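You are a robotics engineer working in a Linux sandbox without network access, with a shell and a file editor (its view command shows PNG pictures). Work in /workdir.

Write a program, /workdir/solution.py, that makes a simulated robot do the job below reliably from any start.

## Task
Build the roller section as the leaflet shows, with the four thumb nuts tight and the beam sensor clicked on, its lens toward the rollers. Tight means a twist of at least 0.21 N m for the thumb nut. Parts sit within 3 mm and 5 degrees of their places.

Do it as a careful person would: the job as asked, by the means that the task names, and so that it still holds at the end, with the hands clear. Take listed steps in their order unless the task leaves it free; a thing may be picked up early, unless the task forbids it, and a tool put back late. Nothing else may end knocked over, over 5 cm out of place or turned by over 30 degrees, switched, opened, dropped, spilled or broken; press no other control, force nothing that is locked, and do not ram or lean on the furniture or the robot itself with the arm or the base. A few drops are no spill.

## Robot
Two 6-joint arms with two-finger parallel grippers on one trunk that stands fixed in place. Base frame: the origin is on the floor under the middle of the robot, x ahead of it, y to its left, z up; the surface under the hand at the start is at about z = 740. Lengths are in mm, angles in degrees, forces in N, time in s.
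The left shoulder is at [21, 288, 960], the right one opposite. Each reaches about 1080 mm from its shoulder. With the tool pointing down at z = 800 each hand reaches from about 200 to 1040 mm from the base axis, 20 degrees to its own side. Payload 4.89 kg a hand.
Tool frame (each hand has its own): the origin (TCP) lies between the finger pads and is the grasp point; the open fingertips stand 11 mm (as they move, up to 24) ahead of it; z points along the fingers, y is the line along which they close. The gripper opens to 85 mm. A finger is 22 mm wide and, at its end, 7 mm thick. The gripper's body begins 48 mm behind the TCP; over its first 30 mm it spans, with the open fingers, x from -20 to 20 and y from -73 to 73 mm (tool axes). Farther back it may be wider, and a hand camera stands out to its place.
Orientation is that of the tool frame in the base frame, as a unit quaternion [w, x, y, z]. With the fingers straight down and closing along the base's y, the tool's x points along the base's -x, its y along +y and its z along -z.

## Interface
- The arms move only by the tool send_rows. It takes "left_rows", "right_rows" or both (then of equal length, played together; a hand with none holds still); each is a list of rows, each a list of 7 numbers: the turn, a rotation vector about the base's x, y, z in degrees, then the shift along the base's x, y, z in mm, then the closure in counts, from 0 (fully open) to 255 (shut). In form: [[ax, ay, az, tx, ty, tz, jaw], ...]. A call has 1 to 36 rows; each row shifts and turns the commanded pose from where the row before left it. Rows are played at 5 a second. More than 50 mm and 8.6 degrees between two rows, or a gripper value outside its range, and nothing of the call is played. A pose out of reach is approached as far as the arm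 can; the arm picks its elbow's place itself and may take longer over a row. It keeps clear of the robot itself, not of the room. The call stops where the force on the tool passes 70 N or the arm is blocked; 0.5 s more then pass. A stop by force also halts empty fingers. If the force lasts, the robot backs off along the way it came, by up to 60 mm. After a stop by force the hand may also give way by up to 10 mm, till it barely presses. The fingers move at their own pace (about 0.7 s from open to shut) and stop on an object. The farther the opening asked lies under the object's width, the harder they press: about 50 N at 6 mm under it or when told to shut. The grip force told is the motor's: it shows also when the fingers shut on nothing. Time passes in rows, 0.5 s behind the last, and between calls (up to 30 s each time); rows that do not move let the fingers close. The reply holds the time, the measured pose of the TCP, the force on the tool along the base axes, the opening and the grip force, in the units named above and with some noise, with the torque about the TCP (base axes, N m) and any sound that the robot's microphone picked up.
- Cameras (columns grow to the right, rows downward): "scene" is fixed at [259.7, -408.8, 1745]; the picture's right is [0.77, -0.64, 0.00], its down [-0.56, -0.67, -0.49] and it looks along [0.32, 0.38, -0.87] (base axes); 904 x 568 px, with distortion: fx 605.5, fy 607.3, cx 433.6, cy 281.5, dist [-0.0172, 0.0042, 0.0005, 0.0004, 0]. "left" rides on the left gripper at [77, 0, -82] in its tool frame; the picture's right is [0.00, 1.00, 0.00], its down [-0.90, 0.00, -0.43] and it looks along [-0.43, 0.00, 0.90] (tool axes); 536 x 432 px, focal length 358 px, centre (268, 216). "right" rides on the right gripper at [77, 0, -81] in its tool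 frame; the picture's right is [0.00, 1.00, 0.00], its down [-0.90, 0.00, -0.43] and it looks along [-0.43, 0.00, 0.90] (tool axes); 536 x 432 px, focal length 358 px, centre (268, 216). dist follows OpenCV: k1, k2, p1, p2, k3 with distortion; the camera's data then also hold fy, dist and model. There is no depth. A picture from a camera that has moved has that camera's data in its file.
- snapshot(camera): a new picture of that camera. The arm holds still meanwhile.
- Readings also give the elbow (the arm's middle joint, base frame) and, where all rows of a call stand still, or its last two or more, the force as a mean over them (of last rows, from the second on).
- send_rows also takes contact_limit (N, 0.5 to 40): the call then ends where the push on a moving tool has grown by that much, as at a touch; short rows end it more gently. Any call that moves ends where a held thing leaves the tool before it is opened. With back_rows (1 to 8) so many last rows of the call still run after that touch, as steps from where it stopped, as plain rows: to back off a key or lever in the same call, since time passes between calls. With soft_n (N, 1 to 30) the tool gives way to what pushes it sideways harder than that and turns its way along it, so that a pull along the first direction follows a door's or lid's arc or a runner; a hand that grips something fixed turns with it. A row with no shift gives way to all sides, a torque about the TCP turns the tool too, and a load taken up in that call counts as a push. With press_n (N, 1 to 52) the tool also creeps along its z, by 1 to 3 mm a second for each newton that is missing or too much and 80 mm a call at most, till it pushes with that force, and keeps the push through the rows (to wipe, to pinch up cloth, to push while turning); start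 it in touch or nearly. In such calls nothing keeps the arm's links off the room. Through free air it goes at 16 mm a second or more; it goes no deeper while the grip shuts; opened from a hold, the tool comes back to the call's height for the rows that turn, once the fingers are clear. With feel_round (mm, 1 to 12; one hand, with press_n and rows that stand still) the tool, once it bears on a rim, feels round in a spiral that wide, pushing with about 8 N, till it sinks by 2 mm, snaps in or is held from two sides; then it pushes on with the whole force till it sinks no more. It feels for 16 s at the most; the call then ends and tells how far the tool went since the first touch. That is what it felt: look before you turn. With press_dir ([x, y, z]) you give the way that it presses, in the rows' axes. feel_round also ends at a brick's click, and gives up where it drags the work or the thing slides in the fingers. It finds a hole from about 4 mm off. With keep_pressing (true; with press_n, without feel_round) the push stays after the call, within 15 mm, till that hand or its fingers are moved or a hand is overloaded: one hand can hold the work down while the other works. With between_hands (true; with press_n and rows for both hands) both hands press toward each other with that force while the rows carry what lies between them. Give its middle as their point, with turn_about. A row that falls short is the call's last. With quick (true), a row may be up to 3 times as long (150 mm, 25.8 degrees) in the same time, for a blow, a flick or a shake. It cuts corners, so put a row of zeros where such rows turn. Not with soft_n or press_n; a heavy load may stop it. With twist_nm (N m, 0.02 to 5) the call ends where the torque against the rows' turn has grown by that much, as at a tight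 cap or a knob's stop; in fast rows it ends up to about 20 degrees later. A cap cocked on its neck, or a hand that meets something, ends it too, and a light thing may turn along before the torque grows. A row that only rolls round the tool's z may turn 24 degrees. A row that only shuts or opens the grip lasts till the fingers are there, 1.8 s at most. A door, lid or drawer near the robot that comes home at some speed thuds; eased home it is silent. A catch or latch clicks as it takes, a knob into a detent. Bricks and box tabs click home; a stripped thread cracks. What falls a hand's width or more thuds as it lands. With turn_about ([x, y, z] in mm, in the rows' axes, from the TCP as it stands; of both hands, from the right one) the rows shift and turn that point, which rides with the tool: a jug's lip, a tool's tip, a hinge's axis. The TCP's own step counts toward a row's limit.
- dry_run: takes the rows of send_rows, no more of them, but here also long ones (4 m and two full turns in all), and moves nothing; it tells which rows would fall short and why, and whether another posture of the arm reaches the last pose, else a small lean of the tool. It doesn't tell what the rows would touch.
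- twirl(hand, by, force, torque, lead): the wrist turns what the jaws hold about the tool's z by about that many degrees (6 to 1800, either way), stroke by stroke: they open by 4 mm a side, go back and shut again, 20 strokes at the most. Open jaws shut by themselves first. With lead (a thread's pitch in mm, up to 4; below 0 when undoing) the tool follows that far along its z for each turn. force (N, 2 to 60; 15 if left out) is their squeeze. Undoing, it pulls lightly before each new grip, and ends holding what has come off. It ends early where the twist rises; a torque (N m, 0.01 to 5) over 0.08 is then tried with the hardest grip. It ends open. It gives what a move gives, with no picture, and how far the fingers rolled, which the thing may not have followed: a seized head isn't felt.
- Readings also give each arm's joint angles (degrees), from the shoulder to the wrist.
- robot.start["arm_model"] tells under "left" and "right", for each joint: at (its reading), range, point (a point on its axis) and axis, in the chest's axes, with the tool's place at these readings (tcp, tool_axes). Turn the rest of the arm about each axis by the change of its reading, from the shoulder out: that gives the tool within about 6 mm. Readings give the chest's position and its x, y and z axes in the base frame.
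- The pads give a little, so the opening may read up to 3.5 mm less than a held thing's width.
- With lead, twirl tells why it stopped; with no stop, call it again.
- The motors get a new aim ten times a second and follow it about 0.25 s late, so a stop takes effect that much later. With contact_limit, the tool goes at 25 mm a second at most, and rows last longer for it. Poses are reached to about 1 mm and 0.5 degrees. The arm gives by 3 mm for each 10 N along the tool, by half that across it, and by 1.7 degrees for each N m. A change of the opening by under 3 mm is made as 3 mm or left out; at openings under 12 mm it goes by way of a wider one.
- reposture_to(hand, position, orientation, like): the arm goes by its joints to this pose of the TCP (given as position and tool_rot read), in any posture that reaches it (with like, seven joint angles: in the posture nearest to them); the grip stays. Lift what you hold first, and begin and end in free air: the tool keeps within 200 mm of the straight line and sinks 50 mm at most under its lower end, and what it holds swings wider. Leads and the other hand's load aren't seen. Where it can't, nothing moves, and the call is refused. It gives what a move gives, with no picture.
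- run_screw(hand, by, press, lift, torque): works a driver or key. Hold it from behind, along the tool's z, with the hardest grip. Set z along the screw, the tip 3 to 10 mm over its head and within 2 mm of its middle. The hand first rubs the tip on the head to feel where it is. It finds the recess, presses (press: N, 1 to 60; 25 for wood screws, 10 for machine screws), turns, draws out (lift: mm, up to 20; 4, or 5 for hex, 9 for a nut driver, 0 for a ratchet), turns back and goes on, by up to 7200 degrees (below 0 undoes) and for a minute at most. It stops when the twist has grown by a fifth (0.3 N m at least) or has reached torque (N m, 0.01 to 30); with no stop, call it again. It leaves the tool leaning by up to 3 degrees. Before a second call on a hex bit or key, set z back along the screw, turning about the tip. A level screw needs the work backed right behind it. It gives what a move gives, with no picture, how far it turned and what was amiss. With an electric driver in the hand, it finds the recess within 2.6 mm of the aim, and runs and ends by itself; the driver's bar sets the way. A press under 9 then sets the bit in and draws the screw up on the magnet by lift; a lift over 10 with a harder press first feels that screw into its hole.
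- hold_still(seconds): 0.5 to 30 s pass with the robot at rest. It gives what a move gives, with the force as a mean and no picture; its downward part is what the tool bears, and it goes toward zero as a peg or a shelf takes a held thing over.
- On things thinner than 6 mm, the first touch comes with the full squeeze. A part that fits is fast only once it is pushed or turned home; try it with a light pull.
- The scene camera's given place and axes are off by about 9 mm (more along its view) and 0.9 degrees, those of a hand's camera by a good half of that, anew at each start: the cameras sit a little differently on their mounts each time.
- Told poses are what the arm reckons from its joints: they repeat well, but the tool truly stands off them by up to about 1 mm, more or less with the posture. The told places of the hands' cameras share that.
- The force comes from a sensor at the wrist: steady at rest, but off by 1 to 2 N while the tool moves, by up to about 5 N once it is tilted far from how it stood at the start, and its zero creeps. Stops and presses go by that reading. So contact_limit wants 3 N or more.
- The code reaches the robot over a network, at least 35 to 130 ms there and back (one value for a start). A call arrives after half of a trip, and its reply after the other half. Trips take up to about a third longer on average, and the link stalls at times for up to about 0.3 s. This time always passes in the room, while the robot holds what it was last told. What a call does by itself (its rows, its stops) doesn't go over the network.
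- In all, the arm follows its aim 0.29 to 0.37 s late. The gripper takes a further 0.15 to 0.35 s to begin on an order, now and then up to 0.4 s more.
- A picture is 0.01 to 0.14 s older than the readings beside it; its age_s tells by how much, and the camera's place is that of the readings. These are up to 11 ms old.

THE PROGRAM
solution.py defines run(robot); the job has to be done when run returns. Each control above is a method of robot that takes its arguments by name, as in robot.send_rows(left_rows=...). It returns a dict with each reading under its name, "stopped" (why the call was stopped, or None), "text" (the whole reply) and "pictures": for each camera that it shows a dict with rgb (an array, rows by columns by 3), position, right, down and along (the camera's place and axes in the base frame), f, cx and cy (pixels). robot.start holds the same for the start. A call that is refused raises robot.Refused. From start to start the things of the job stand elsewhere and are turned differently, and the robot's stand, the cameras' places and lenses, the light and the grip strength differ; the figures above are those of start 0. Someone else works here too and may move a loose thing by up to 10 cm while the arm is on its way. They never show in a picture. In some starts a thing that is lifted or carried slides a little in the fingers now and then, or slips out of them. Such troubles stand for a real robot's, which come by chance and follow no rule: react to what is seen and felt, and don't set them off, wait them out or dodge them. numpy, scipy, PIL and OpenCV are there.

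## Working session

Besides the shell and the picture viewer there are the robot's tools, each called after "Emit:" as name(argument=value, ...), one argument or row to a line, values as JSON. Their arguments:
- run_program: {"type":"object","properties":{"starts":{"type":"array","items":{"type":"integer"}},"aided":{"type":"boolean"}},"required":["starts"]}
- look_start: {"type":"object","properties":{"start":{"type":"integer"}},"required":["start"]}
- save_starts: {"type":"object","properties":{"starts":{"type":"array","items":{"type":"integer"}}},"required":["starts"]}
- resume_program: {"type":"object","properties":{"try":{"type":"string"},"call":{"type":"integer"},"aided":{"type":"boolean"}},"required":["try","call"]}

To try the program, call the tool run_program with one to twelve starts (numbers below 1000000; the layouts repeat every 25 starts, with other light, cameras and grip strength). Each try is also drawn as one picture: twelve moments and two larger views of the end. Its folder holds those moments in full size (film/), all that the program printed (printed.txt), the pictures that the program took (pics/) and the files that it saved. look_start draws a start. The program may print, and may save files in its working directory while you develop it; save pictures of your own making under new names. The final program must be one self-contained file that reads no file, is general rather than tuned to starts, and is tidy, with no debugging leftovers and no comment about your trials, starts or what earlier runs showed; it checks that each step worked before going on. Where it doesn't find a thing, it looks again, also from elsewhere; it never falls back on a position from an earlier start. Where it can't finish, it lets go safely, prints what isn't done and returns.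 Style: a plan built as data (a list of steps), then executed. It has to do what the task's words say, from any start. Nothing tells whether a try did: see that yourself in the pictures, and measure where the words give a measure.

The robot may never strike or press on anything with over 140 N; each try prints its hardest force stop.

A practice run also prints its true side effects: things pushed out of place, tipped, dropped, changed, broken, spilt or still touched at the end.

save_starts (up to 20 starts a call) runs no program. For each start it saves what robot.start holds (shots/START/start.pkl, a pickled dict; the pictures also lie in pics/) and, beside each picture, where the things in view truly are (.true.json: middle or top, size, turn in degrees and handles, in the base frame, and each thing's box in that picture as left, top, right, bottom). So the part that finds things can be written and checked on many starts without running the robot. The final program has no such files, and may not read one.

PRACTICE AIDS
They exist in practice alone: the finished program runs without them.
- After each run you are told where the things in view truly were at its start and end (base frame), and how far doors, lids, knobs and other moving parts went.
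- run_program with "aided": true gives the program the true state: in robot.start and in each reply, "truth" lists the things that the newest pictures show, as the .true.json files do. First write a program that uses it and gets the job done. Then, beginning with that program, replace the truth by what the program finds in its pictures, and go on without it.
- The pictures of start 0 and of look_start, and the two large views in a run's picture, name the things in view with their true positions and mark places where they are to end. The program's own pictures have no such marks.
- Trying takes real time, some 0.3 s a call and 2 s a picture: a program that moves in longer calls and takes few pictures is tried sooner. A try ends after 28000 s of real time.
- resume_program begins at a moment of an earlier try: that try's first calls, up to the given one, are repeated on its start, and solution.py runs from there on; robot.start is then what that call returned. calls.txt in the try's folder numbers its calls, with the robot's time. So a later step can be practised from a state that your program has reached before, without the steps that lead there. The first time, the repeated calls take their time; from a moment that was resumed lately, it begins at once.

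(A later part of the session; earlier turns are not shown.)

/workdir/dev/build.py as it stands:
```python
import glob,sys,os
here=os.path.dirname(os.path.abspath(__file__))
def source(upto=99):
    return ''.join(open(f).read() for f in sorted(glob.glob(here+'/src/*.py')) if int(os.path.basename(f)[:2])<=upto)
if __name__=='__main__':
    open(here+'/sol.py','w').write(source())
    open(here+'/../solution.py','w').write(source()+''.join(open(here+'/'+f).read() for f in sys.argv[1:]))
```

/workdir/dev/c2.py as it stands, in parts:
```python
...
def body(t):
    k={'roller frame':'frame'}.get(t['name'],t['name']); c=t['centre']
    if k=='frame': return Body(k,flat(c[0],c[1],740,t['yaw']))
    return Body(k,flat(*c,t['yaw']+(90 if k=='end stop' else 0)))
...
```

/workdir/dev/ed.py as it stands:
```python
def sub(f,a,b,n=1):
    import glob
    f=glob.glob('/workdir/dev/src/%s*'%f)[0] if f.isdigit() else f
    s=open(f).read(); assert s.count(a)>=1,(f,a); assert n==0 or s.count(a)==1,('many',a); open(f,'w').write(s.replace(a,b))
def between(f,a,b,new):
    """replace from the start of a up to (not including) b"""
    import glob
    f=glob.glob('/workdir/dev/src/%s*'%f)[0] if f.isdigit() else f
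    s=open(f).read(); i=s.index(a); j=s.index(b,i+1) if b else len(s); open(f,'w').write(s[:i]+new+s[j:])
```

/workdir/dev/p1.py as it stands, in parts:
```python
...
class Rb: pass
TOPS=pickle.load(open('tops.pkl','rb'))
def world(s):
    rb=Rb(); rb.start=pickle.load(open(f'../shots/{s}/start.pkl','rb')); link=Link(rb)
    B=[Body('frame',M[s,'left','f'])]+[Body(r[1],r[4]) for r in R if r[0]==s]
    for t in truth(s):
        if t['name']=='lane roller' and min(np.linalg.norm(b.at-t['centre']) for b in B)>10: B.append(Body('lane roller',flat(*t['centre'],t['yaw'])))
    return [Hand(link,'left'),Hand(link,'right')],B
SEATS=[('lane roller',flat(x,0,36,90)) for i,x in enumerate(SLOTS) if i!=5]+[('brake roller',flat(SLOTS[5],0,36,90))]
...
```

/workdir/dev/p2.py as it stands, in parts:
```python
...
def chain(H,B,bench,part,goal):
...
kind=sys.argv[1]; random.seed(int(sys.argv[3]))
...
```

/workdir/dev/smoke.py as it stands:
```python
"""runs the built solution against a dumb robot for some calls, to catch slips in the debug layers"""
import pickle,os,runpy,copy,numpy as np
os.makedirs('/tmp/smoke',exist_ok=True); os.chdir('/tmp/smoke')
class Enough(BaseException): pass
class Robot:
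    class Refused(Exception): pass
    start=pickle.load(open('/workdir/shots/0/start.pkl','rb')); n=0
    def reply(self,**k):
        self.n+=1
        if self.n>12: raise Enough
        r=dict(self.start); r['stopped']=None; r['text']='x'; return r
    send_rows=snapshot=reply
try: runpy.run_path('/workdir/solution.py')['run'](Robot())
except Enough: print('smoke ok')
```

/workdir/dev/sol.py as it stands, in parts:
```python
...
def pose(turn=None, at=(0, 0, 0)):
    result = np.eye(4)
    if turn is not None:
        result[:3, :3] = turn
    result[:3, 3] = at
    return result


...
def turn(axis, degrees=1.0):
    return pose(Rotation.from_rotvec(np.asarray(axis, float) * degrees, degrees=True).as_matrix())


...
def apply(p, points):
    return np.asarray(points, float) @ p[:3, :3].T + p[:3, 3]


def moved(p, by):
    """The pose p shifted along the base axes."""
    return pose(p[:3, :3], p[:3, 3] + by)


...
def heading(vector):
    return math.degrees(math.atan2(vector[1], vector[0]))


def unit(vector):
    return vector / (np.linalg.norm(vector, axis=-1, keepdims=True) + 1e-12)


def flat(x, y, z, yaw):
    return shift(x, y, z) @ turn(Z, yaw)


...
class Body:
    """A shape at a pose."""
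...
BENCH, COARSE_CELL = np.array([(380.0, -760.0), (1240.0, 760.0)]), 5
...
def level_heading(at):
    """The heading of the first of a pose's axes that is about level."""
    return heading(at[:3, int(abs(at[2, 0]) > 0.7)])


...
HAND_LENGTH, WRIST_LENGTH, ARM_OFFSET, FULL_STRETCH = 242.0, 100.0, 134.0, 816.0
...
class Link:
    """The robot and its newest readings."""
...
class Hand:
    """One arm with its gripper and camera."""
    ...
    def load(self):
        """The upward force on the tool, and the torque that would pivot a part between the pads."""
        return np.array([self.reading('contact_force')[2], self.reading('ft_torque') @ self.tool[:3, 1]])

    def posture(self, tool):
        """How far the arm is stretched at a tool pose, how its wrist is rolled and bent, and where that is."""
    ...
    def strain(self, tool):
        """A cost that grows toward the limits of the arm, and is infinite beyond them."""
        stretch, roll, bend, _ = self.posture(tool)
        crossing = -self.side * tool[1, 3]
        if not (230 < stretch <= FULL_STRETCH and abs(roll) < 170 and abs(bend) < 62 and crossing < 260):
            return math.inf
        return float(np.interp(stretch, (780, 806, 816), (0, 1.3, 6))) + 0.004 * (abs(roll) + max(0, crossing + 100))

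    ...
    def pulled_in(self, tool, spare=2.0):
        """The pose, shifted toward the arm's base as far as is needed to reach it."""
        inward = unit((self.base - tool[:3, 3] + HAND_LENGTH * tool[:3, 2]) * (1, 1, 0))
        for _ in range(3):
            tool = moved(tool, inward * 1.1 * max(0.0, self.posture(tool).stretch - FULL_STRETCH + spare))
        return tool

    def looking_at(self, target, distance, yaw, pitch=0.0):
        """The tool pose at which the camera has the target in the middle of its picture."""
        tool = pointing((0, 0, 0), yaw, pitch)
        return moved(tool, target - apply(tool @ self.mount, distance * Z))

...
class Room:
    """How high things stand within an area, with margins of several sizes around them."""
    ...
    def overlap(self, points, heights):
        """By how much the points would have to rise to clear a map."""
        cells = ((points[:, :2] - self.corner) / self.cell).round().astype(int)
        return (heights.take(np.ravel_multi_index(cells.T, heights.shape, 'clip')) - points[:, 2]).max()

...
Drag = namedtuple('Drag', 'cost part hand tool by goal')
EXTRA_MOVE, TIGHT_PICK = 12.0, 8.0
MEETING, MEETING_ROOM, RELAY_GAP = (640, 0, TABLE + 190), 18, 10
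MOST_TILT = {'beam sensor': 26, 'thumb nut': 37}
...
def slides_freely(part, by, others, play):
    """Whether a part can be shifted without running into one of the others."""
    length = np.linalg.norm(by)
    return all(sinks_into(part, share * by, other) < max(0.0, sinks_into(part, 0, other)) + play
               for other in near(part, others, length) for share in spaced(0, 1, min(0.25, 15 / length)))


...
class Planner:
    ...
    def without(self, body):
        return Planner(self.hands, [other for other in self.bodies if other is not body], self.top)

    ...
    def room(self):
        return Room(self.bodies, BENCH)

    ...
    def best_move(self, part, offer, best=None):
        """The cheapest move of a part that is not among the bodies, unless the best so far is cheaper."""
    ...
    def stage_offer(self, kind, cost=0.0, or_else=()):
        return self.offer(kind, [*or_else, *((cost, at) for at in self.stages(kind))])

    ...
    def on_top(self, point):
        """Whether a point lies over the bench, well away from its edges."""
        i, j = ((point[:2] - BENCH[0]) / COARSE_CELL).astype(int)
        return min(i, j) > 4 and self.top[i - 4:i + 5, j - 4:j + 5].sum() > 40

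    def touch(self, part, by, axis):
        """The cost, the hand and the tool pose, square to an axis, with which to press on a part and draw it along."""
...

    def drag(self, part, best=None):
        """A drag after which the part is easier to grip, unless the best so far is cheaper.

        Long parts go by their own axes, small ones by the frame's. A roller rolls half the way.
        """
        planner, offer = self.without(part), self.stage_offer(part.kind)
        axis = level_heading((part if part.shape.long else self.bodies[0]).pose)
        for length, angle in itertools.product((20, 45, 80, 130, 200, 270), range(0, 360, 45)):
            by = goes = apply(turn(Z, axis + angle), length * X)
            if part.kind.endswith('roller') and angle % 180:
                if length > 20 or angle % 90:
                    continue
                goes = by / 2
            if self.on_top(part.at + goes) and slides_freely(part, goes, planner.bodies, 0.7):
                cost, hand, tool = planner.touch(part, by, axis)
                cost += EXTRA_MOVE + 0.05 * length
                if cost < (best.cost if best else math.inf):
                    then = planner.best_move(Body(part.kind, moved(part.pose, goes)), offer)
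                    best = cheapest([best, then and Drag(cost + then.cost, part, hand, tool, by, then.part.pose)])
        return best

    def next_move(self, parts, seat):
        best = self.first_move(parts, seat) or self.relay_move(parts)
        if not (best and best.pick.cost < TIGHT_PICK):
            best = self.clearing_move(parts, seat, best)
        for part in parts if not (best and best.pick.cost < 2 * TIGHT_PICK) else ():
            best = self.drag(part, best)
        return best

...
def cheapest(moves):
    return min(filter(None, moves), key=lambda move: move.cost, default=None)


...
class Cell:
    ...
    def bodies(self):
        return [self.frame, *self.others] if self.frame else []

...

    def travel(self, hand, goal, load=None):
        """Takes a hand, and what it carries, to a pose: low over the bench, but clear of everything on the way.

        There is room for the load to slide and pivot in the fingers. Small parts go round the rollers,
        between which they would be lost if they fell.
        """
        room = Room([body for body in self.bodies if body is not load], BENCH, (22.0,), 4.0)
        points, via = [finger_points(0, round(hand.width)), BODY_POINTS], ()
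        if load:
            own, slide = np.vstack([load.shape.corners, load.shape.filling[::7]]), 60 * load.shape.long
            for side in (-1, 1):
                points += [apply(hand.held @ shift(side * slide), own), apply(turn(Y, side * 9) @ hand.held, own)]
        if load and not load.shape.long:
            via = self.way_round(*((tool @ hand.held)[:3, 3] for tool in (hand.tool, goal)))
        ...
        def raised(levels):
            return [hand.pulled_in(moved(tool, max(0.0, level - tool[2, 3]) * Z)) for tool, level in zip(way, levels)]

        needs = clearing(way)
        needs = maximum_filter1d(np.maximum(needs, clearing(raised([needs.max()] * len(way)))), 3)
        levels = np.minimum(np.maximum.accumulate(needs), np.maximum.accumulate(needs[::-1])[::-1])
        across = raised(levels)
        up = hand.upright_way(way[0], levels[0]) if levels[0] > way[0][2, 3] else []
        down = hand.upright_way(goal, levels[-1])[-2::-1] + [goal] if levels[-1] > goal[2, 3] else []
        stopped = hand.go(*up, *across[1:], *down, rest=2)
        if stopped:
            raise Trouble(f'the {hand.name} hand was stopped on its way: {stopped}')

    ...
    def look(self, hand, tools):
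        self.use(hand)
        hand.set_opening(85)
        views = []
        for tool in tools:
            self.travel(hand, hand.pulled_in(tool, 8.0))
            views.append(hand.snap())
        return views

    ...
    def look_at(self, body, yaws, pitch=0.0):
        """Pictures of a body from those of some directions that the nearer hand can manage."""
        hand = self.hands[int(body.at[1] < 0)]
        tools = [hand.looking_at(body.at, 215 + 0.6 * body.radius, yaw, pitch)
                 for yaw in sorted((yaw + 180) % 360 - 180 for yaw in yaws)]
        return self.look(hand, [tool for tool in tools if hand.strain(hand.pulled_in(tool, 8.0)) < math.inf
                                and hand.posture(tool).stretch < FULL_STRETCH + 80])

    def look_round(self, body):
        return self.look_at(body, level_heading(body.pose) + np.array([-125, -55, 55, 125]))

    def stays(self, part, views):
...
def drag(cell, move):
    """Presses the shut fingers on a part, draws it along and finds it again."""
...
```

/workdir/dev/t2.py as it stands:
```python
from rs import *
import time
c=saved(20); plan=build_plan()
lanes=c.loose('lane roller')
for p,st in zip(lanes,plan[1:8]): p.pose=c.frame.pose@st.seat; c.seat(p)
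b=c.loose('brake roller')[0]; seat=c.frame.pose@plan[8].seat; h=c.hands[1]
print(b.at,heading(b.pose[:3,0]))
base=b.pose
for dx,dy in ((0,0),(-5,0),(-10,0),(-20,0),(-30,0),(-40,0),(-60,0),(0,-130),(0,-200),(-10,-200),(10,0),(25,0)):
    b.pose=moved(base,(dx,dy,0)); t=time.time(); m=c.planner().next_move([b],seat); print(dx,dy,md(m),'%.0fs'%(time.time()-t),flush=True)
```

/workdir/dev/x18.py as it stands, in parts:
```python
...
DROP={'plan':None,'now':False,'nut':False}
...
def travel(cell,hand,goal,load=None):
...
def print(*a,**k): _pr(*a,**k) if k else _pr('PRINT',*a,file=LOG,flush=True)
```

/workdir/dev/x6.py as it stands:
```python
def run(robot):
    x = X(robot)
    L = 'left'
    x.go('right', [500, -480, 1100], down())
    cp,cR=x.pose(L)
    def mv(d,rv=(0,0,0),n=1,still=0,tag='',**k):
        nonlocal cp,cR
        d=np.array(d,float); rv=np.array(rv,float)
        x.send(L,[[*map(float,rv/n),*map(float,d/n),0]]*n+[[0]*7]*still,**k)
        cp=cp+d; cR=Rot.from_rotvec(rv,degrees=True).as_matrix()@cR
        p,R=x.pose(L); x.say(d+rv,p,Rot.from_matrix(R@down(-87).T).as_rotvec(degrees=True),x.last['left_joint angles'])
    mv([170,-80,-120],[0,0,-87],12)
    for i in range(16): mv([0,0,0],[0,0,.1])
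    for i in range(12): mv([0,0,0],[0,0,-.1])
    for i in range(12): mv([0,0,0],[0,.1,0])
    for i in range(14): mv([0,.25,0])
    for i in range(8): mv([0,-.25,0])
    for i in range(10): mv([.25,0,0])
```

View /workdir/view/a.png

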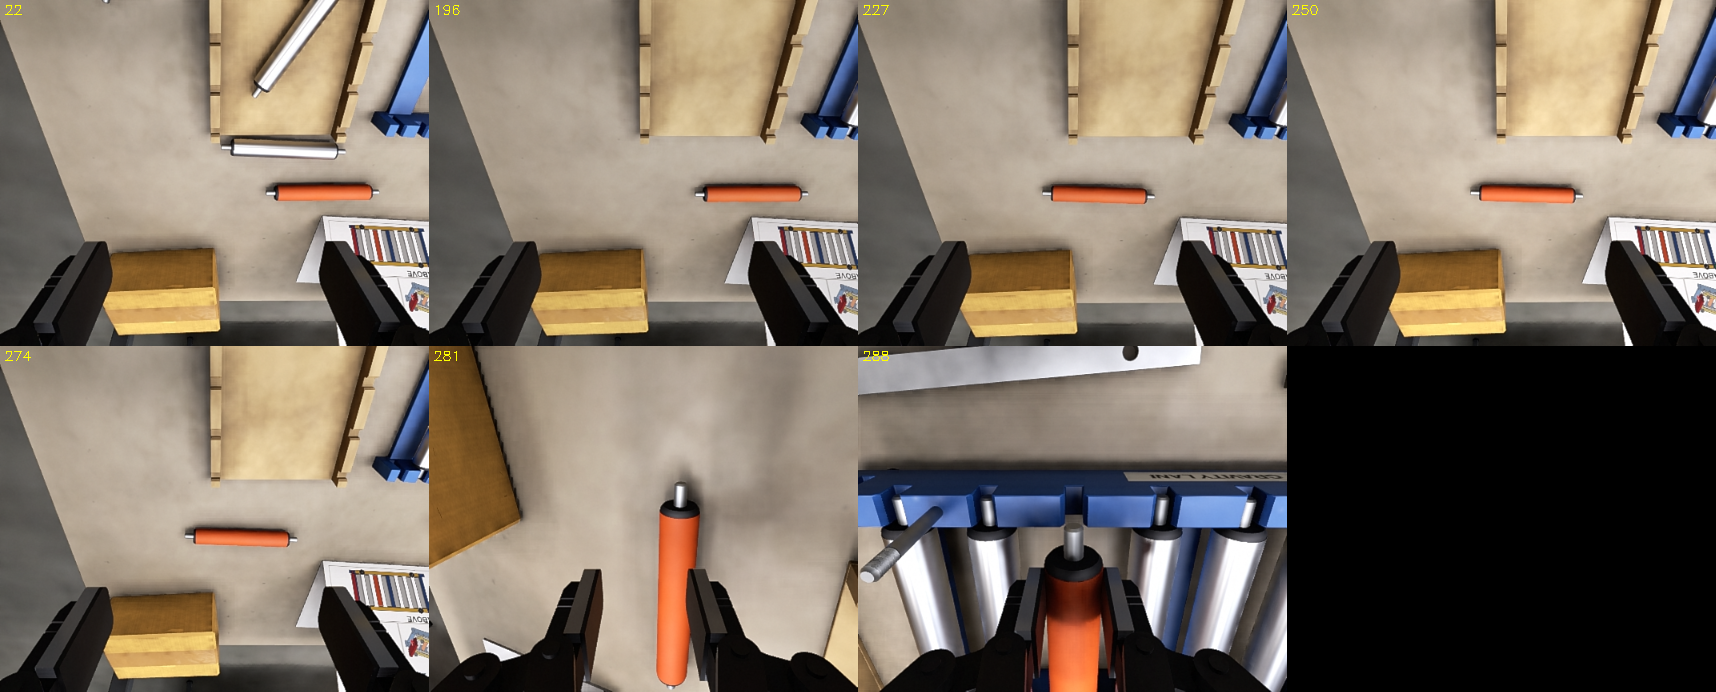

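```bash
cd /workdir/dev; grep -h "^DRAG.*roller" ../runs/0[23]*/log.txt | head; cat > fx15.py <<'E'
from ed import *
between('50','    def drag(self, part, best=None):','    def next_move','''    def drag(self, part, best=None):
        """A drag that makes the part easier to grip, unless the best so far is cheaper.

        Long parts go by their own axes, small ones by the frame's. A roller that is drawn crosswise rolls half
        the way and would leave the fingers, so that it gets there in short strokes.
        """
        planner, offer = self.without(part), self.stage_offer(part.kind)
        axis = level_heading((part if part.shape.long else self.bodies[0]).pose)
        for length, angle in itertools.product((20, 45, 80, 130, 200, 270), range(0, 360, 45)):
            way, rolls = apply(turn(Z, axis + angle), X), part.kind.endswith('roller') and angle % 180
            by, share = (ROLLING_STROKE * way, 0.5) if rolls else (length * way, 1.0)
            goes = share * length * way
            if not rolls % 90 and self.on_top(part.at + goes) and slides_freely(part, goes, planner.bodies, 0.7):
                cost, hand, tool = planner.touch(part, by, axis)
                cost += EXTRA_MOVE + 0.05 * length
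                if cost < (best.cost if best else math.inf):
                    then = planner.best_move(Body(part.kind, moved(part.pose, goes)), offer)
                    if then:
                        best = cheapest([best, Drag(cost + then.cost, part, hand, tool, by, moved(part.pose, share * by))])
        return best

''')
sub('50','''            way, rolls = apply(turn(Z, axis + angle), X), part.kind.endswith('roller') and angle % 180
            by, share = (ROLLING_STROKE * way, 0.5) if rolls else (length * way, 1.0)
            goes = share * length * way
            if not rolls % 90 and self.on_top(part.at + goes) and slides_freely(part, goes, planner.bodies, 0.7):
                cost, hand, tool = planner.touch(part, by, axis)
                cost += EXTRA_MOVE + 0.05 * length
                if cost < (best.cost if best else math.inf):
                    then = planner.best_move(Body(part.kind, moved(part.pose, goes)), offer)
                    if then:
                        best = cheapest([best, Drag(cost + then.cost, part, hand, tool, by, moved(part.pose, share * by))])
''','''            by = goes = goes_now = apply(turn(Z, axis + angle), length * X)
            if part.kind.endswith('roller') and angle % 180:
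                if angle % 90:
                    continue
                goes, by = by / 2, ROLLING_STROKE * unit(by)
                goes_now = by / 2
            if self.on_top(part.at + goes) and slides_freely(part, goes, planner.bodies, 0.7):
                cost, hand, tool = planner.touch(part, by, axis)
                cost += EXTRA_MOVE + 0.05 * length
                if cost < (best.cost if best else math.inf):
                    then, goal = planner.best_move(Body(part.kind, moved(part.pose, goes)), offer), moved(part.pose, goes_now)
                    best = cheapest([best, then and Drag(cost + then.cost, part, hand, tool, by, goal)])
''')
sub('50','''                    then, goal = planner.best_move(Body(part.kind, moved(part.pose, goes)), offer), moved(part.pose, goes_now)
                    best = cheapest([best, then and Drag(cost + then.cost, part, hand, tool, by, goal)])
''','''                    then = planner.best_move(Body(part.kind, moved(part.pose, goes)), offer)
                    goal = moved(part.pose, goes_now)
                    best = cheapest([best, then and Drag(cost + then.cost, part, hand, tool, by, goal)])
''')
sub('50',"EXTRA_MOVE, TIGHT_PICK = 12.0, 8.0\n","EXTRA_MOVE, TIGHT_PICK, ROLLING_STROKE = 12.0, 8.0, 20.0\n")
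sub('60','''        return self.look_at(body, level_heading(body.pose) + np.array([-125, -55, 55, 125]))
''','''        """Pictures of a body from all round it or, if it lies far out, with the hand leaning toward it."""
        views = self.look_at(body, level_heading(body.pose) + np.array([-125, -55, 55, 125]))
        return views if len(views) > 1 else views + self.look_at(body, (-40, 40), 25)
''')
E
python3 fx15.py; python3 build.py dbg.py; python3 smoke.py; python3 lint.py | grep -v unused; sed -i 's/for dx,dy in .*/for dx,dy in ((0,0),(-10,0),(-20,0),(0,-130),(0,-200),(25,0),(50,-100)):/' t2.py; cat >> t2.py <<'E'
for at in ((1072,-160),(1100,-100),(1130,-400),(1100,500),(1050,30)):
    h=c.hands[int(at[1]<0)]
    for yaws,pitch in (([-35,35,145,215],0),((-40,40),25)):
        print(at,pitch,[(round(h.posture(t).stretch-FULL_STRETCH),h.strain(h.pulled_in(t,8))<math.inf,t[:3,3].round().tolist()) for t in (h.looking_at(np.array([*at,752.]),268,y,pitch) for y in yaws[:2])])
E
python3 t2.py; cat p2.py | head -40
```

```text
DRAG #192 lane roller [961. -88. 750.] by [20.  1.  0.] right tool [949. -88. 780.] [ 0.42  0.03 -0.91] cost43
DRAG #282 lane roller [961. -86. 753.] by [20.  2.  0.] right tool [938. -53. 782.] [ 0.42  0.03 -0.91] cost36
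DRAG #233 lane roller [ 619. -200.  747.] by [   1. -130.    0.] right tool [ 620. -235.  786.] [ 0.  0. -1.] cost42
DRAG #209 lane roller [1055.  363.  751.] by [-20.   1.   0.] left tool [1055.  363.  790.] [ 0.42 -0.02 -0.91] cost29
DRAG #130 lane roller [1053.  363.  753.] by [-20.   1.   0.] left tool [1053.  363.  791.] [ 0.42 -0.02 -0.91] cost28
DRAG #130 lane roller [ 620. -200.  752.] by [  0. -20.   0.] right tool [ 620. -235.  789.] [ 0.  0. -1.] cost25
smoke ok
attr? part sum 524
long lines 0 of 2335
[1072.28 -159.27  752.54] 90.60750865109273
0 0 drag brake roller by [-20.  -0.   0.] cost 35 24s
-10 0 drag brake roller by [-20.  -0.   0.] cost 34 25s
-20 0 drag brake roller by [-20.  -0.   0.] cost 32 24s
0 -130 drag brake roller by [-20.  -0.   0.] cost 32 24s
0 -200 drag brake roller by [-20.  -0.   0.] cost 30 23s
25 0 drag brake roller by [-20.  -0.   0.] cost 43 22s
50 -100 drag brake roller by [-20.  -0.   0.] cost 45 22s
(1072, -160) 0 [(116, True, [1041.0, -138.0, 912.0]), (105, True, [1041.0, -182.0, 912.0])]
(1072, -160) 25 [(26, True, [994.0, -94.0, 881.0]), (-48, True, [994.0, -226.0, 881.0])]
(1100, -100) 0 [(160, True, [1069.0, -78.0, 912.0]), (147, True, [1069.0, -122.0, 912.0])]
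(1100, -100) 25 [(77, np.True_, [1022.0, -34.0, 881.0]), (-10, True, [1022.0, -166.0, 881.0])]
(1130, -400) 0 [(135, True, [1099.0, -378.0, 912.0]), (134, True, [1099.0, -422.0, 912.0])]
(1130, -400) 25 [(13, True, [1052.0, -334.0, 881.0]), (6, True, [1052.0, -466.0, 881.0])]
(1100, 500) 0 [(109, True, [1069.0, 522.0, 912.0]), (106, True, [1069.0, 478.0, 912.0])]
(1100, 500) 25 [(-7, True, [1022.0, 566.0, 881.0]), (-28, True, [1022.0, 434.0, 881.0])]
(1050, 30) 0 [(122, True, [1019.0, 52.0, 912.0]), (139, np.True_, [1019.0, 8.0, 912.0])]
(1050, 30) 25 [(-40, np.True_, [972.0, 96.0, 881.0]), (68, np.True_, [972.0, -36.0, 881.0])]
"""planner on fallen parts"""
from p1 import *
import random
def chain(H,B,bench,part,goal):
    out=[]
    for it in range(8):
        pl=Planner(H,B,bench); m=pl.next_move([part],goal)
        if not m: return out+['NONE']
        if isinstance(m,Drag): out.append('drag%.0f'%m.cost); part.pose=m.goal
        elif isinstance(m.place,Relay):
            r=m.place; i=[g is r.grasp for g in grasps_of(part.kind)].index(True)
            c,g,pl_=pl.without(part).stage_offer(part.kind)(r.hand,i)
            out.append('relay%.0f'%m.cost)
            if g is None: return out+['NOSTAGE']
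            part.pose=g
        else:
            out.append('%s%.0f/%.0f'%('seat' if m.goal is goal else 'stage' if m.part is part else 'clear',m.cost,m.pick.cost)); m.part.pose=m.goal
            if m.goal is goal: return out
    return out+['LOOP']
RESTS={'thumb nut':[turn(X,180),turn(X,90)],'guide rail':rolled(90,-90,180,0),'end stop':rolled(90,-90),'lane roller':rolled(0),'keeper bar':rolled(0),'beam sensor':[turn(X,90),turn(X,180),turn(Y,90),turn(Y,-90)]}
kind=sys.argv[1]; random.seed(int(sys.argv[3]))
for n in range(int(sys.argv[2])):
    s=random.randrange(20); H,B=world(s); F=B[0].pose
    idx=random.choice([i for i,(k,_) in enumerate(SEATS) if k==kind])
    for k,seat in SEATS[:idx]:
        c=[b for b in B if b.kind==k and b.loose]
        if c: c[0].pose=F@seat; c[0].loose=False
    part=[b for b in B if b.kind==kind and b.loose][0]; goal=F@SEATS[idx][1]
    hs=np.full((BENCH[1]-BENCH[0]).astype(int),TABLE,np.float32)
    for b in B:
        if b is not part: b.draw_top(hs,BENCH[0])
    while 1:
        t=random.random(); p=part.at*(1-t)+goal[:3,3]*t+np.random.RandomState(random.randrange(9999)).normal(0,30,3)
        y0=heading(part.pose[:3,0]); dy=(heading(goal[:3,0])-y0+90)%180-90
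        rest=random.choice(RESTS[kind]); q=settled(kind,flat(p[0],p[1],TABLE,y0+t*dy+random.gauss(0,10) if part.shape.long else random.uniform(0,360)),rest,hs)
        pts=apply(q.pose,np.vstack([q.shape.filling,q.shape.corners])); c=(pts[:,:2]-BENCH[0]).round().astype(int); touch=pts[pts[:,2]-hs[c[:,0],c[:,1]]<1.5]
        if len(touch)>2 and (touch[:,:2].min(0)<q.at[:2]+3).all() and (touch[:,:2].max(0)>q.at[:2]-3).all() and abs(q.pose[2,0])<.4+(not q.shape.long): break
    part.pose=q.pose; t0=time.time(); d=apply(inverse(F),part.at).round(); up=part.pose[2,:3].round(1)
    print(s,kind[:5],d,up,*chain(H,B,TOPS[s],part,goal),'%.0fs'%(time.time()-t0),flush=True)
```

```bash
cd /workdir/dev; cat > fx16.py <<'E'
from ed import *
sub('60','''    def travel(self, hand, goal, load=None):
        """Takes a hand, and what it carries, to a pose: low over the bench, but clear of everything on the way.

        There is room for the load to slide and pivot in the fingers. Small parts go round the rollers,
        between which they would be lost if they fell.
        """''','''    def travel(self, hand, goal, load=None, stay_clear=False):
        """Takes a hand, and what it carries, to a pose: low over the bench, but clear of everything on the way.

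        There is room for the load to slide and pivot in the fingers. Small parts go round the rollers,
        between which they would be lost if they fell. To stay clear, the hand may stop above the pose.
        """''')
sub('60',"if levels[-1] > goal[2, 3] else []","if levels[-1] > goal[2, 3] and not stay_clear else []")
sub('60',"            self.travel(hand, hand.pulled_in(tool, 8.0))\n","            self.travel(hand, hand.pulled_in(tool, 8.0), stay_clear=True)\n")
E
python3 fx16.py; python3 build.py dbg.py; python3 smoke.py; python3 lint.py | grep -v unused; cat x18.py
cat > p3.py <<'E'
"""planner on far parts that someone has moved"""
from p1 import *
import random
src=open('p2.py').read(); exec(src[src.index('def chain'):src.index('RESTS=')].replace('range(8)','range(14)'))
def world2(s):
    if s<20: return (*world(s),TOPS[s])
    d=pickle.load(open('w%d.pkl'%s,'rb')); rb=Rb(); rb.start=pickle.load(open(f'../shots/{s}/start.pkl','rb')); link=Link(rb)
    return [Hand(link,'left'),Hand(link,'right')],[Body(k,q) for k,q in d['B']],d['top']
random.seed(int(sys.argv[1])); T0=time.time()
while time.time()-T0<float(sys.argv[2]):
    s=random.randrange(25); H,B,top=world2(s); F=B[0].pose
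    far=[b for b in B if b.loose and b.at[0]>930]
    if not far: continue
    part=random.choice(far); kind=part.kind; idx=max(i for i,(k,_) in enumerate(SEATS) if k==kind)
    for k,seat in SEATS[:min(idx,8)]:
        c=[b for b in B if b.kind==k and b.loose and b is not part]
        if c: c[0].pose=F@seat; c[0].loose=False
    a=random.uniform(0,6.28); r=random.uniform(40,100); q=moved(part.pose,(r*math.cos(a),r*math.sin(a),0))
    q=moved(pose((turn(Z,random.uniform(-30,30))@q)[:3,:3],q[:3,3]),0)
    if kind.endswith('roller'): q=flat(q[0,3],q[1,3],752.5,heading(q[:3,0]))
    new=Body(kind,q); room=Room([b for b in B if b is not part],BENCH)
    if q[0,3]>1100 or q[0,3]<part.at[0]-10 or room.overlap(apply(q,part.shape.filling)*(1,1,0)+(0,0,742),room.maps[0])>0: continue
    part.pose=q; t0=time.time()
    print(s,kind[:5],part.at.round(),round(heading(q[:3,0])),*chain(H,B,top,part,F@SEATS[idx][1]),'%.0fs'%(time.time()-t0),flush=True)
E
export OMP_NUM_THREADS=1 OPENBLAS_NUM_THREADS=1; python3 p3.py 1 420 > /tmp/o1 2>&1 & python3 p3.py 2 420 > /tmp/o2 2>&1; wait; cat /tmp/o1 /tmp/o2 | wc -l;  cat /tmp/o1 /tmp/o2 | grep "NONE\|LOOP\|drag\|Error\|/1[0-9]" | cut -c1-150
```

```text
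smoke ok
attr? part sum 524
long lines 0 of 2335

# forced drops inside the normal run
import random
DROP={'plan':None,'now':False,'nut':False}
_tr=Cell.travel
def travel(cell,hand,goal,load=None):
    if not(load and DROP['now'] and load.kind==DROP['now']): return _tr(cell,hand,goal,load)
    DROP['now']=False; DROP['nut']=load.kind=='thumb nut'; rows=[]
    hand.go=lambda *goals,**k: rows.extend(hand.rows_through(goals))
    _tr(cell,hand,goal,load); del hand.go
    n=max(0,min(len(rows)-2,random.choice([1,3,4,5,6,7,8,9,10,11,12,14,17])))
    R=[[*map(float,r),255] for r in rows[:n+3]]
    for r in R[max(0,n-1):]: r[6]=int(255*(1-(hand.width+6)/85.3))
    hand.link.call('send_rows',**{hand.name+'_rows':R}); hand.grip(0)
    say('DROPPED',load.kind,'row',n,'of',len(rows),'at',hand.tool[:3,3].round())
    raise Trouble('forced drop')
Cell.travel=travel
_os=open_steps
def open_steps(cell,plan,done):
    if DROP['plan'] is None:
        random.seed(int(cell.link.readings['right_position'][0]*10)+SEED)
        fits=[s for s in _bp() if s.action is fit_part]; DROP['plan']=[]
        for kind,count in KINDS:
            DROP['plan']+=random.sample([s.title for s in fits if s.kind==kind],count)
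    steps=_os(cell,plan,done); title=steps[0].title if steps else None; t=cell.link.readings['time_s']
    if title!=DROP.get('title'):
        if DROP.get('t0'): say('RESULT',DROP['title'],'%.0fs'%(t-DROP['t0']))
        DROP['title']=title; DROP['t0']=None; DROP['now']=False
        if title in DROP['plan']: DROP['plan'].remove(title); DROP['now']=steps[0].kind; DROP['t0']=t
    return steps
_ti=tighten
def tighten(cell,step,rest):
    if DROP['nut']: _ti(cell,step,rest)
    DROP['nut']=False
SEED=2
KINDS=(('lane roller',1),('keeper bar',1),('guide rail',1),('thumb nut',2),('end stop',1),('beam sensor',1))
_pr=print
def print(*a,**k): _pr(*a,**k) if k else _pr('PRINT',*a,file=LOG,flush=True)
184
6 beam  [1014.  136.  751.] -45 stage45/11 stage15/1 seat2/0 26s
16 brake [1052. -338.  752.] 96 drag27 seat14/5 37s
20 end s [1097.  148.  768.] 59 seat18/11 4s
16 brake [1094. -237.  752.] 69 seat25/14 7s
24 beam  [1056.   76.  751.] 151 NONE 22s
```

```bash
cd /workdir/dev; sed -e 's/^SEED=2/SEED=5/' -e "s/^KINDS=.*/KINDS=(('lane roller',1),('guide rail',1),('thumb nut',1),('end stop',1),('beam sensor',1))/" x18.py > x19.py; cat >> x19.py <<'E'
_os2=open_steps
def open_steps(cell,plan,done):
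    if 'far' not in DROP:
        DROP['far']=any(t['name']=='brake roller' and t['centre'][0]>1060 for t in cell.link.robot.start['truth'])
        if DROP['far']: DROP['plan']=[]
    return _os2(cell,plan[:12] if DROP['far'] else plan,done)
E
python3 - <<'E'
import json
print([(t['name'],t['centre']) for t in json.load(open('/workdir/shots/20/pics/000_scene.true.json')) if 'brake' in t['name']] if isinstance(json.load(open('/workdir/shots/20/pics/000_scene.true.json')),list) else list(json.load(open('/workdir/shots/20/pics/000_scene.true.json'))))
E
python3 build.py dbg.py x19.py; python3 smoke.py
```

```text
['time_s', 'things']
```

```bash
cd /workdir/dev; cat smoke.py | head -20; tail -2 log.txt; python3 -c "
import json
print([(t['name'],t['centre']) for t in json.load(open('/workdir/shots/20/pics/000_scene.true.json'))['things'] if 'brake' in t['name']])"
```

```text
"""runs the built solution against a dumb robot for some calls, to catch slips in the debug layers"""
import pickle,os,runpy,copy,numpy as np
os.makedirs('/tmp/smoke',exist_ok=True); os.chdir('/tmp/smoke')
class Enough(BaseException): pass
class Robot:
    class Refused(Exception): pass
    start=pickle.load(open('/workdir/shots/0/start.pkl','rb')); n=0
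    def reply(self,**k):
        self.n+=1
        if self.n>12: raise Enough
        r=dict(self.start); r['stopped']=None; r['text']='x'; return r
    send_rows=snapshot=reply
try: runpy.run_path('/workdir/solution.py')['run'](Robot())
except Enough: print('smoke ok')
[('brake roller', [1073.0, -160.0, 752.0])]tail: cannot open 'log.txt' for reading: No such file or directory
```

```bash
tail -4 /tmp/smoke/log.txt | cut -c1-300
```

```text
                                                                               ~~~~~~~~~~~~~~~~~~~~~^^^^^^^^^
KeyError: 'truth'

END real 0 cpu 1 Thu Dec 31 19:40:24 2026 MB 85
```

```bash
cd /workdir/dev; sed -i "s/cell.link.robot.start\['truth'\]/cell.link.robot.start.get('truth') or []/" x19.py; python3 build.py dbg.py x19.py; python3 smoke.py; tail -3 /tmp/smoke/log.txt | cut -c1-200
```

```text
TypeError: travel() got an unexpected keyword argument 'stay_clear'

END real 0 cpu 1 Thu Dec 31 19:40:43 2026 MB 87
```

```bash
cd /workdir/dev; sed -i "s/^def travel(cell,hand,goal,load=None):/def travel(cell,hand,goal,load=None,**kw):/; s/return _tr(cell,hand,goal,load)/return _tr(cell,hand,goal,load,**kw)/" x19.py; python3 build.py dbg.py x19.py; python3 smoke.py; tail -3 /tmp/smoke/log.txt | cut -c1-200; grep -c Traceback /tmp/smoke/log.txt
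```

```text
smoke ok
  #11 snap 4 left
  #12 l 11 [  0.    0.    0.  -93.2 340.5  44.6]  -> [543.2, 139.5, 1055.4] t 0.0 F [0.0, 0.0, 0.0] T [0.0, 0.0, 0.0] w 85.3 x
END real 0 cpu 1 Thu Dec 31 19:40:50 2026 MB 90
0
```

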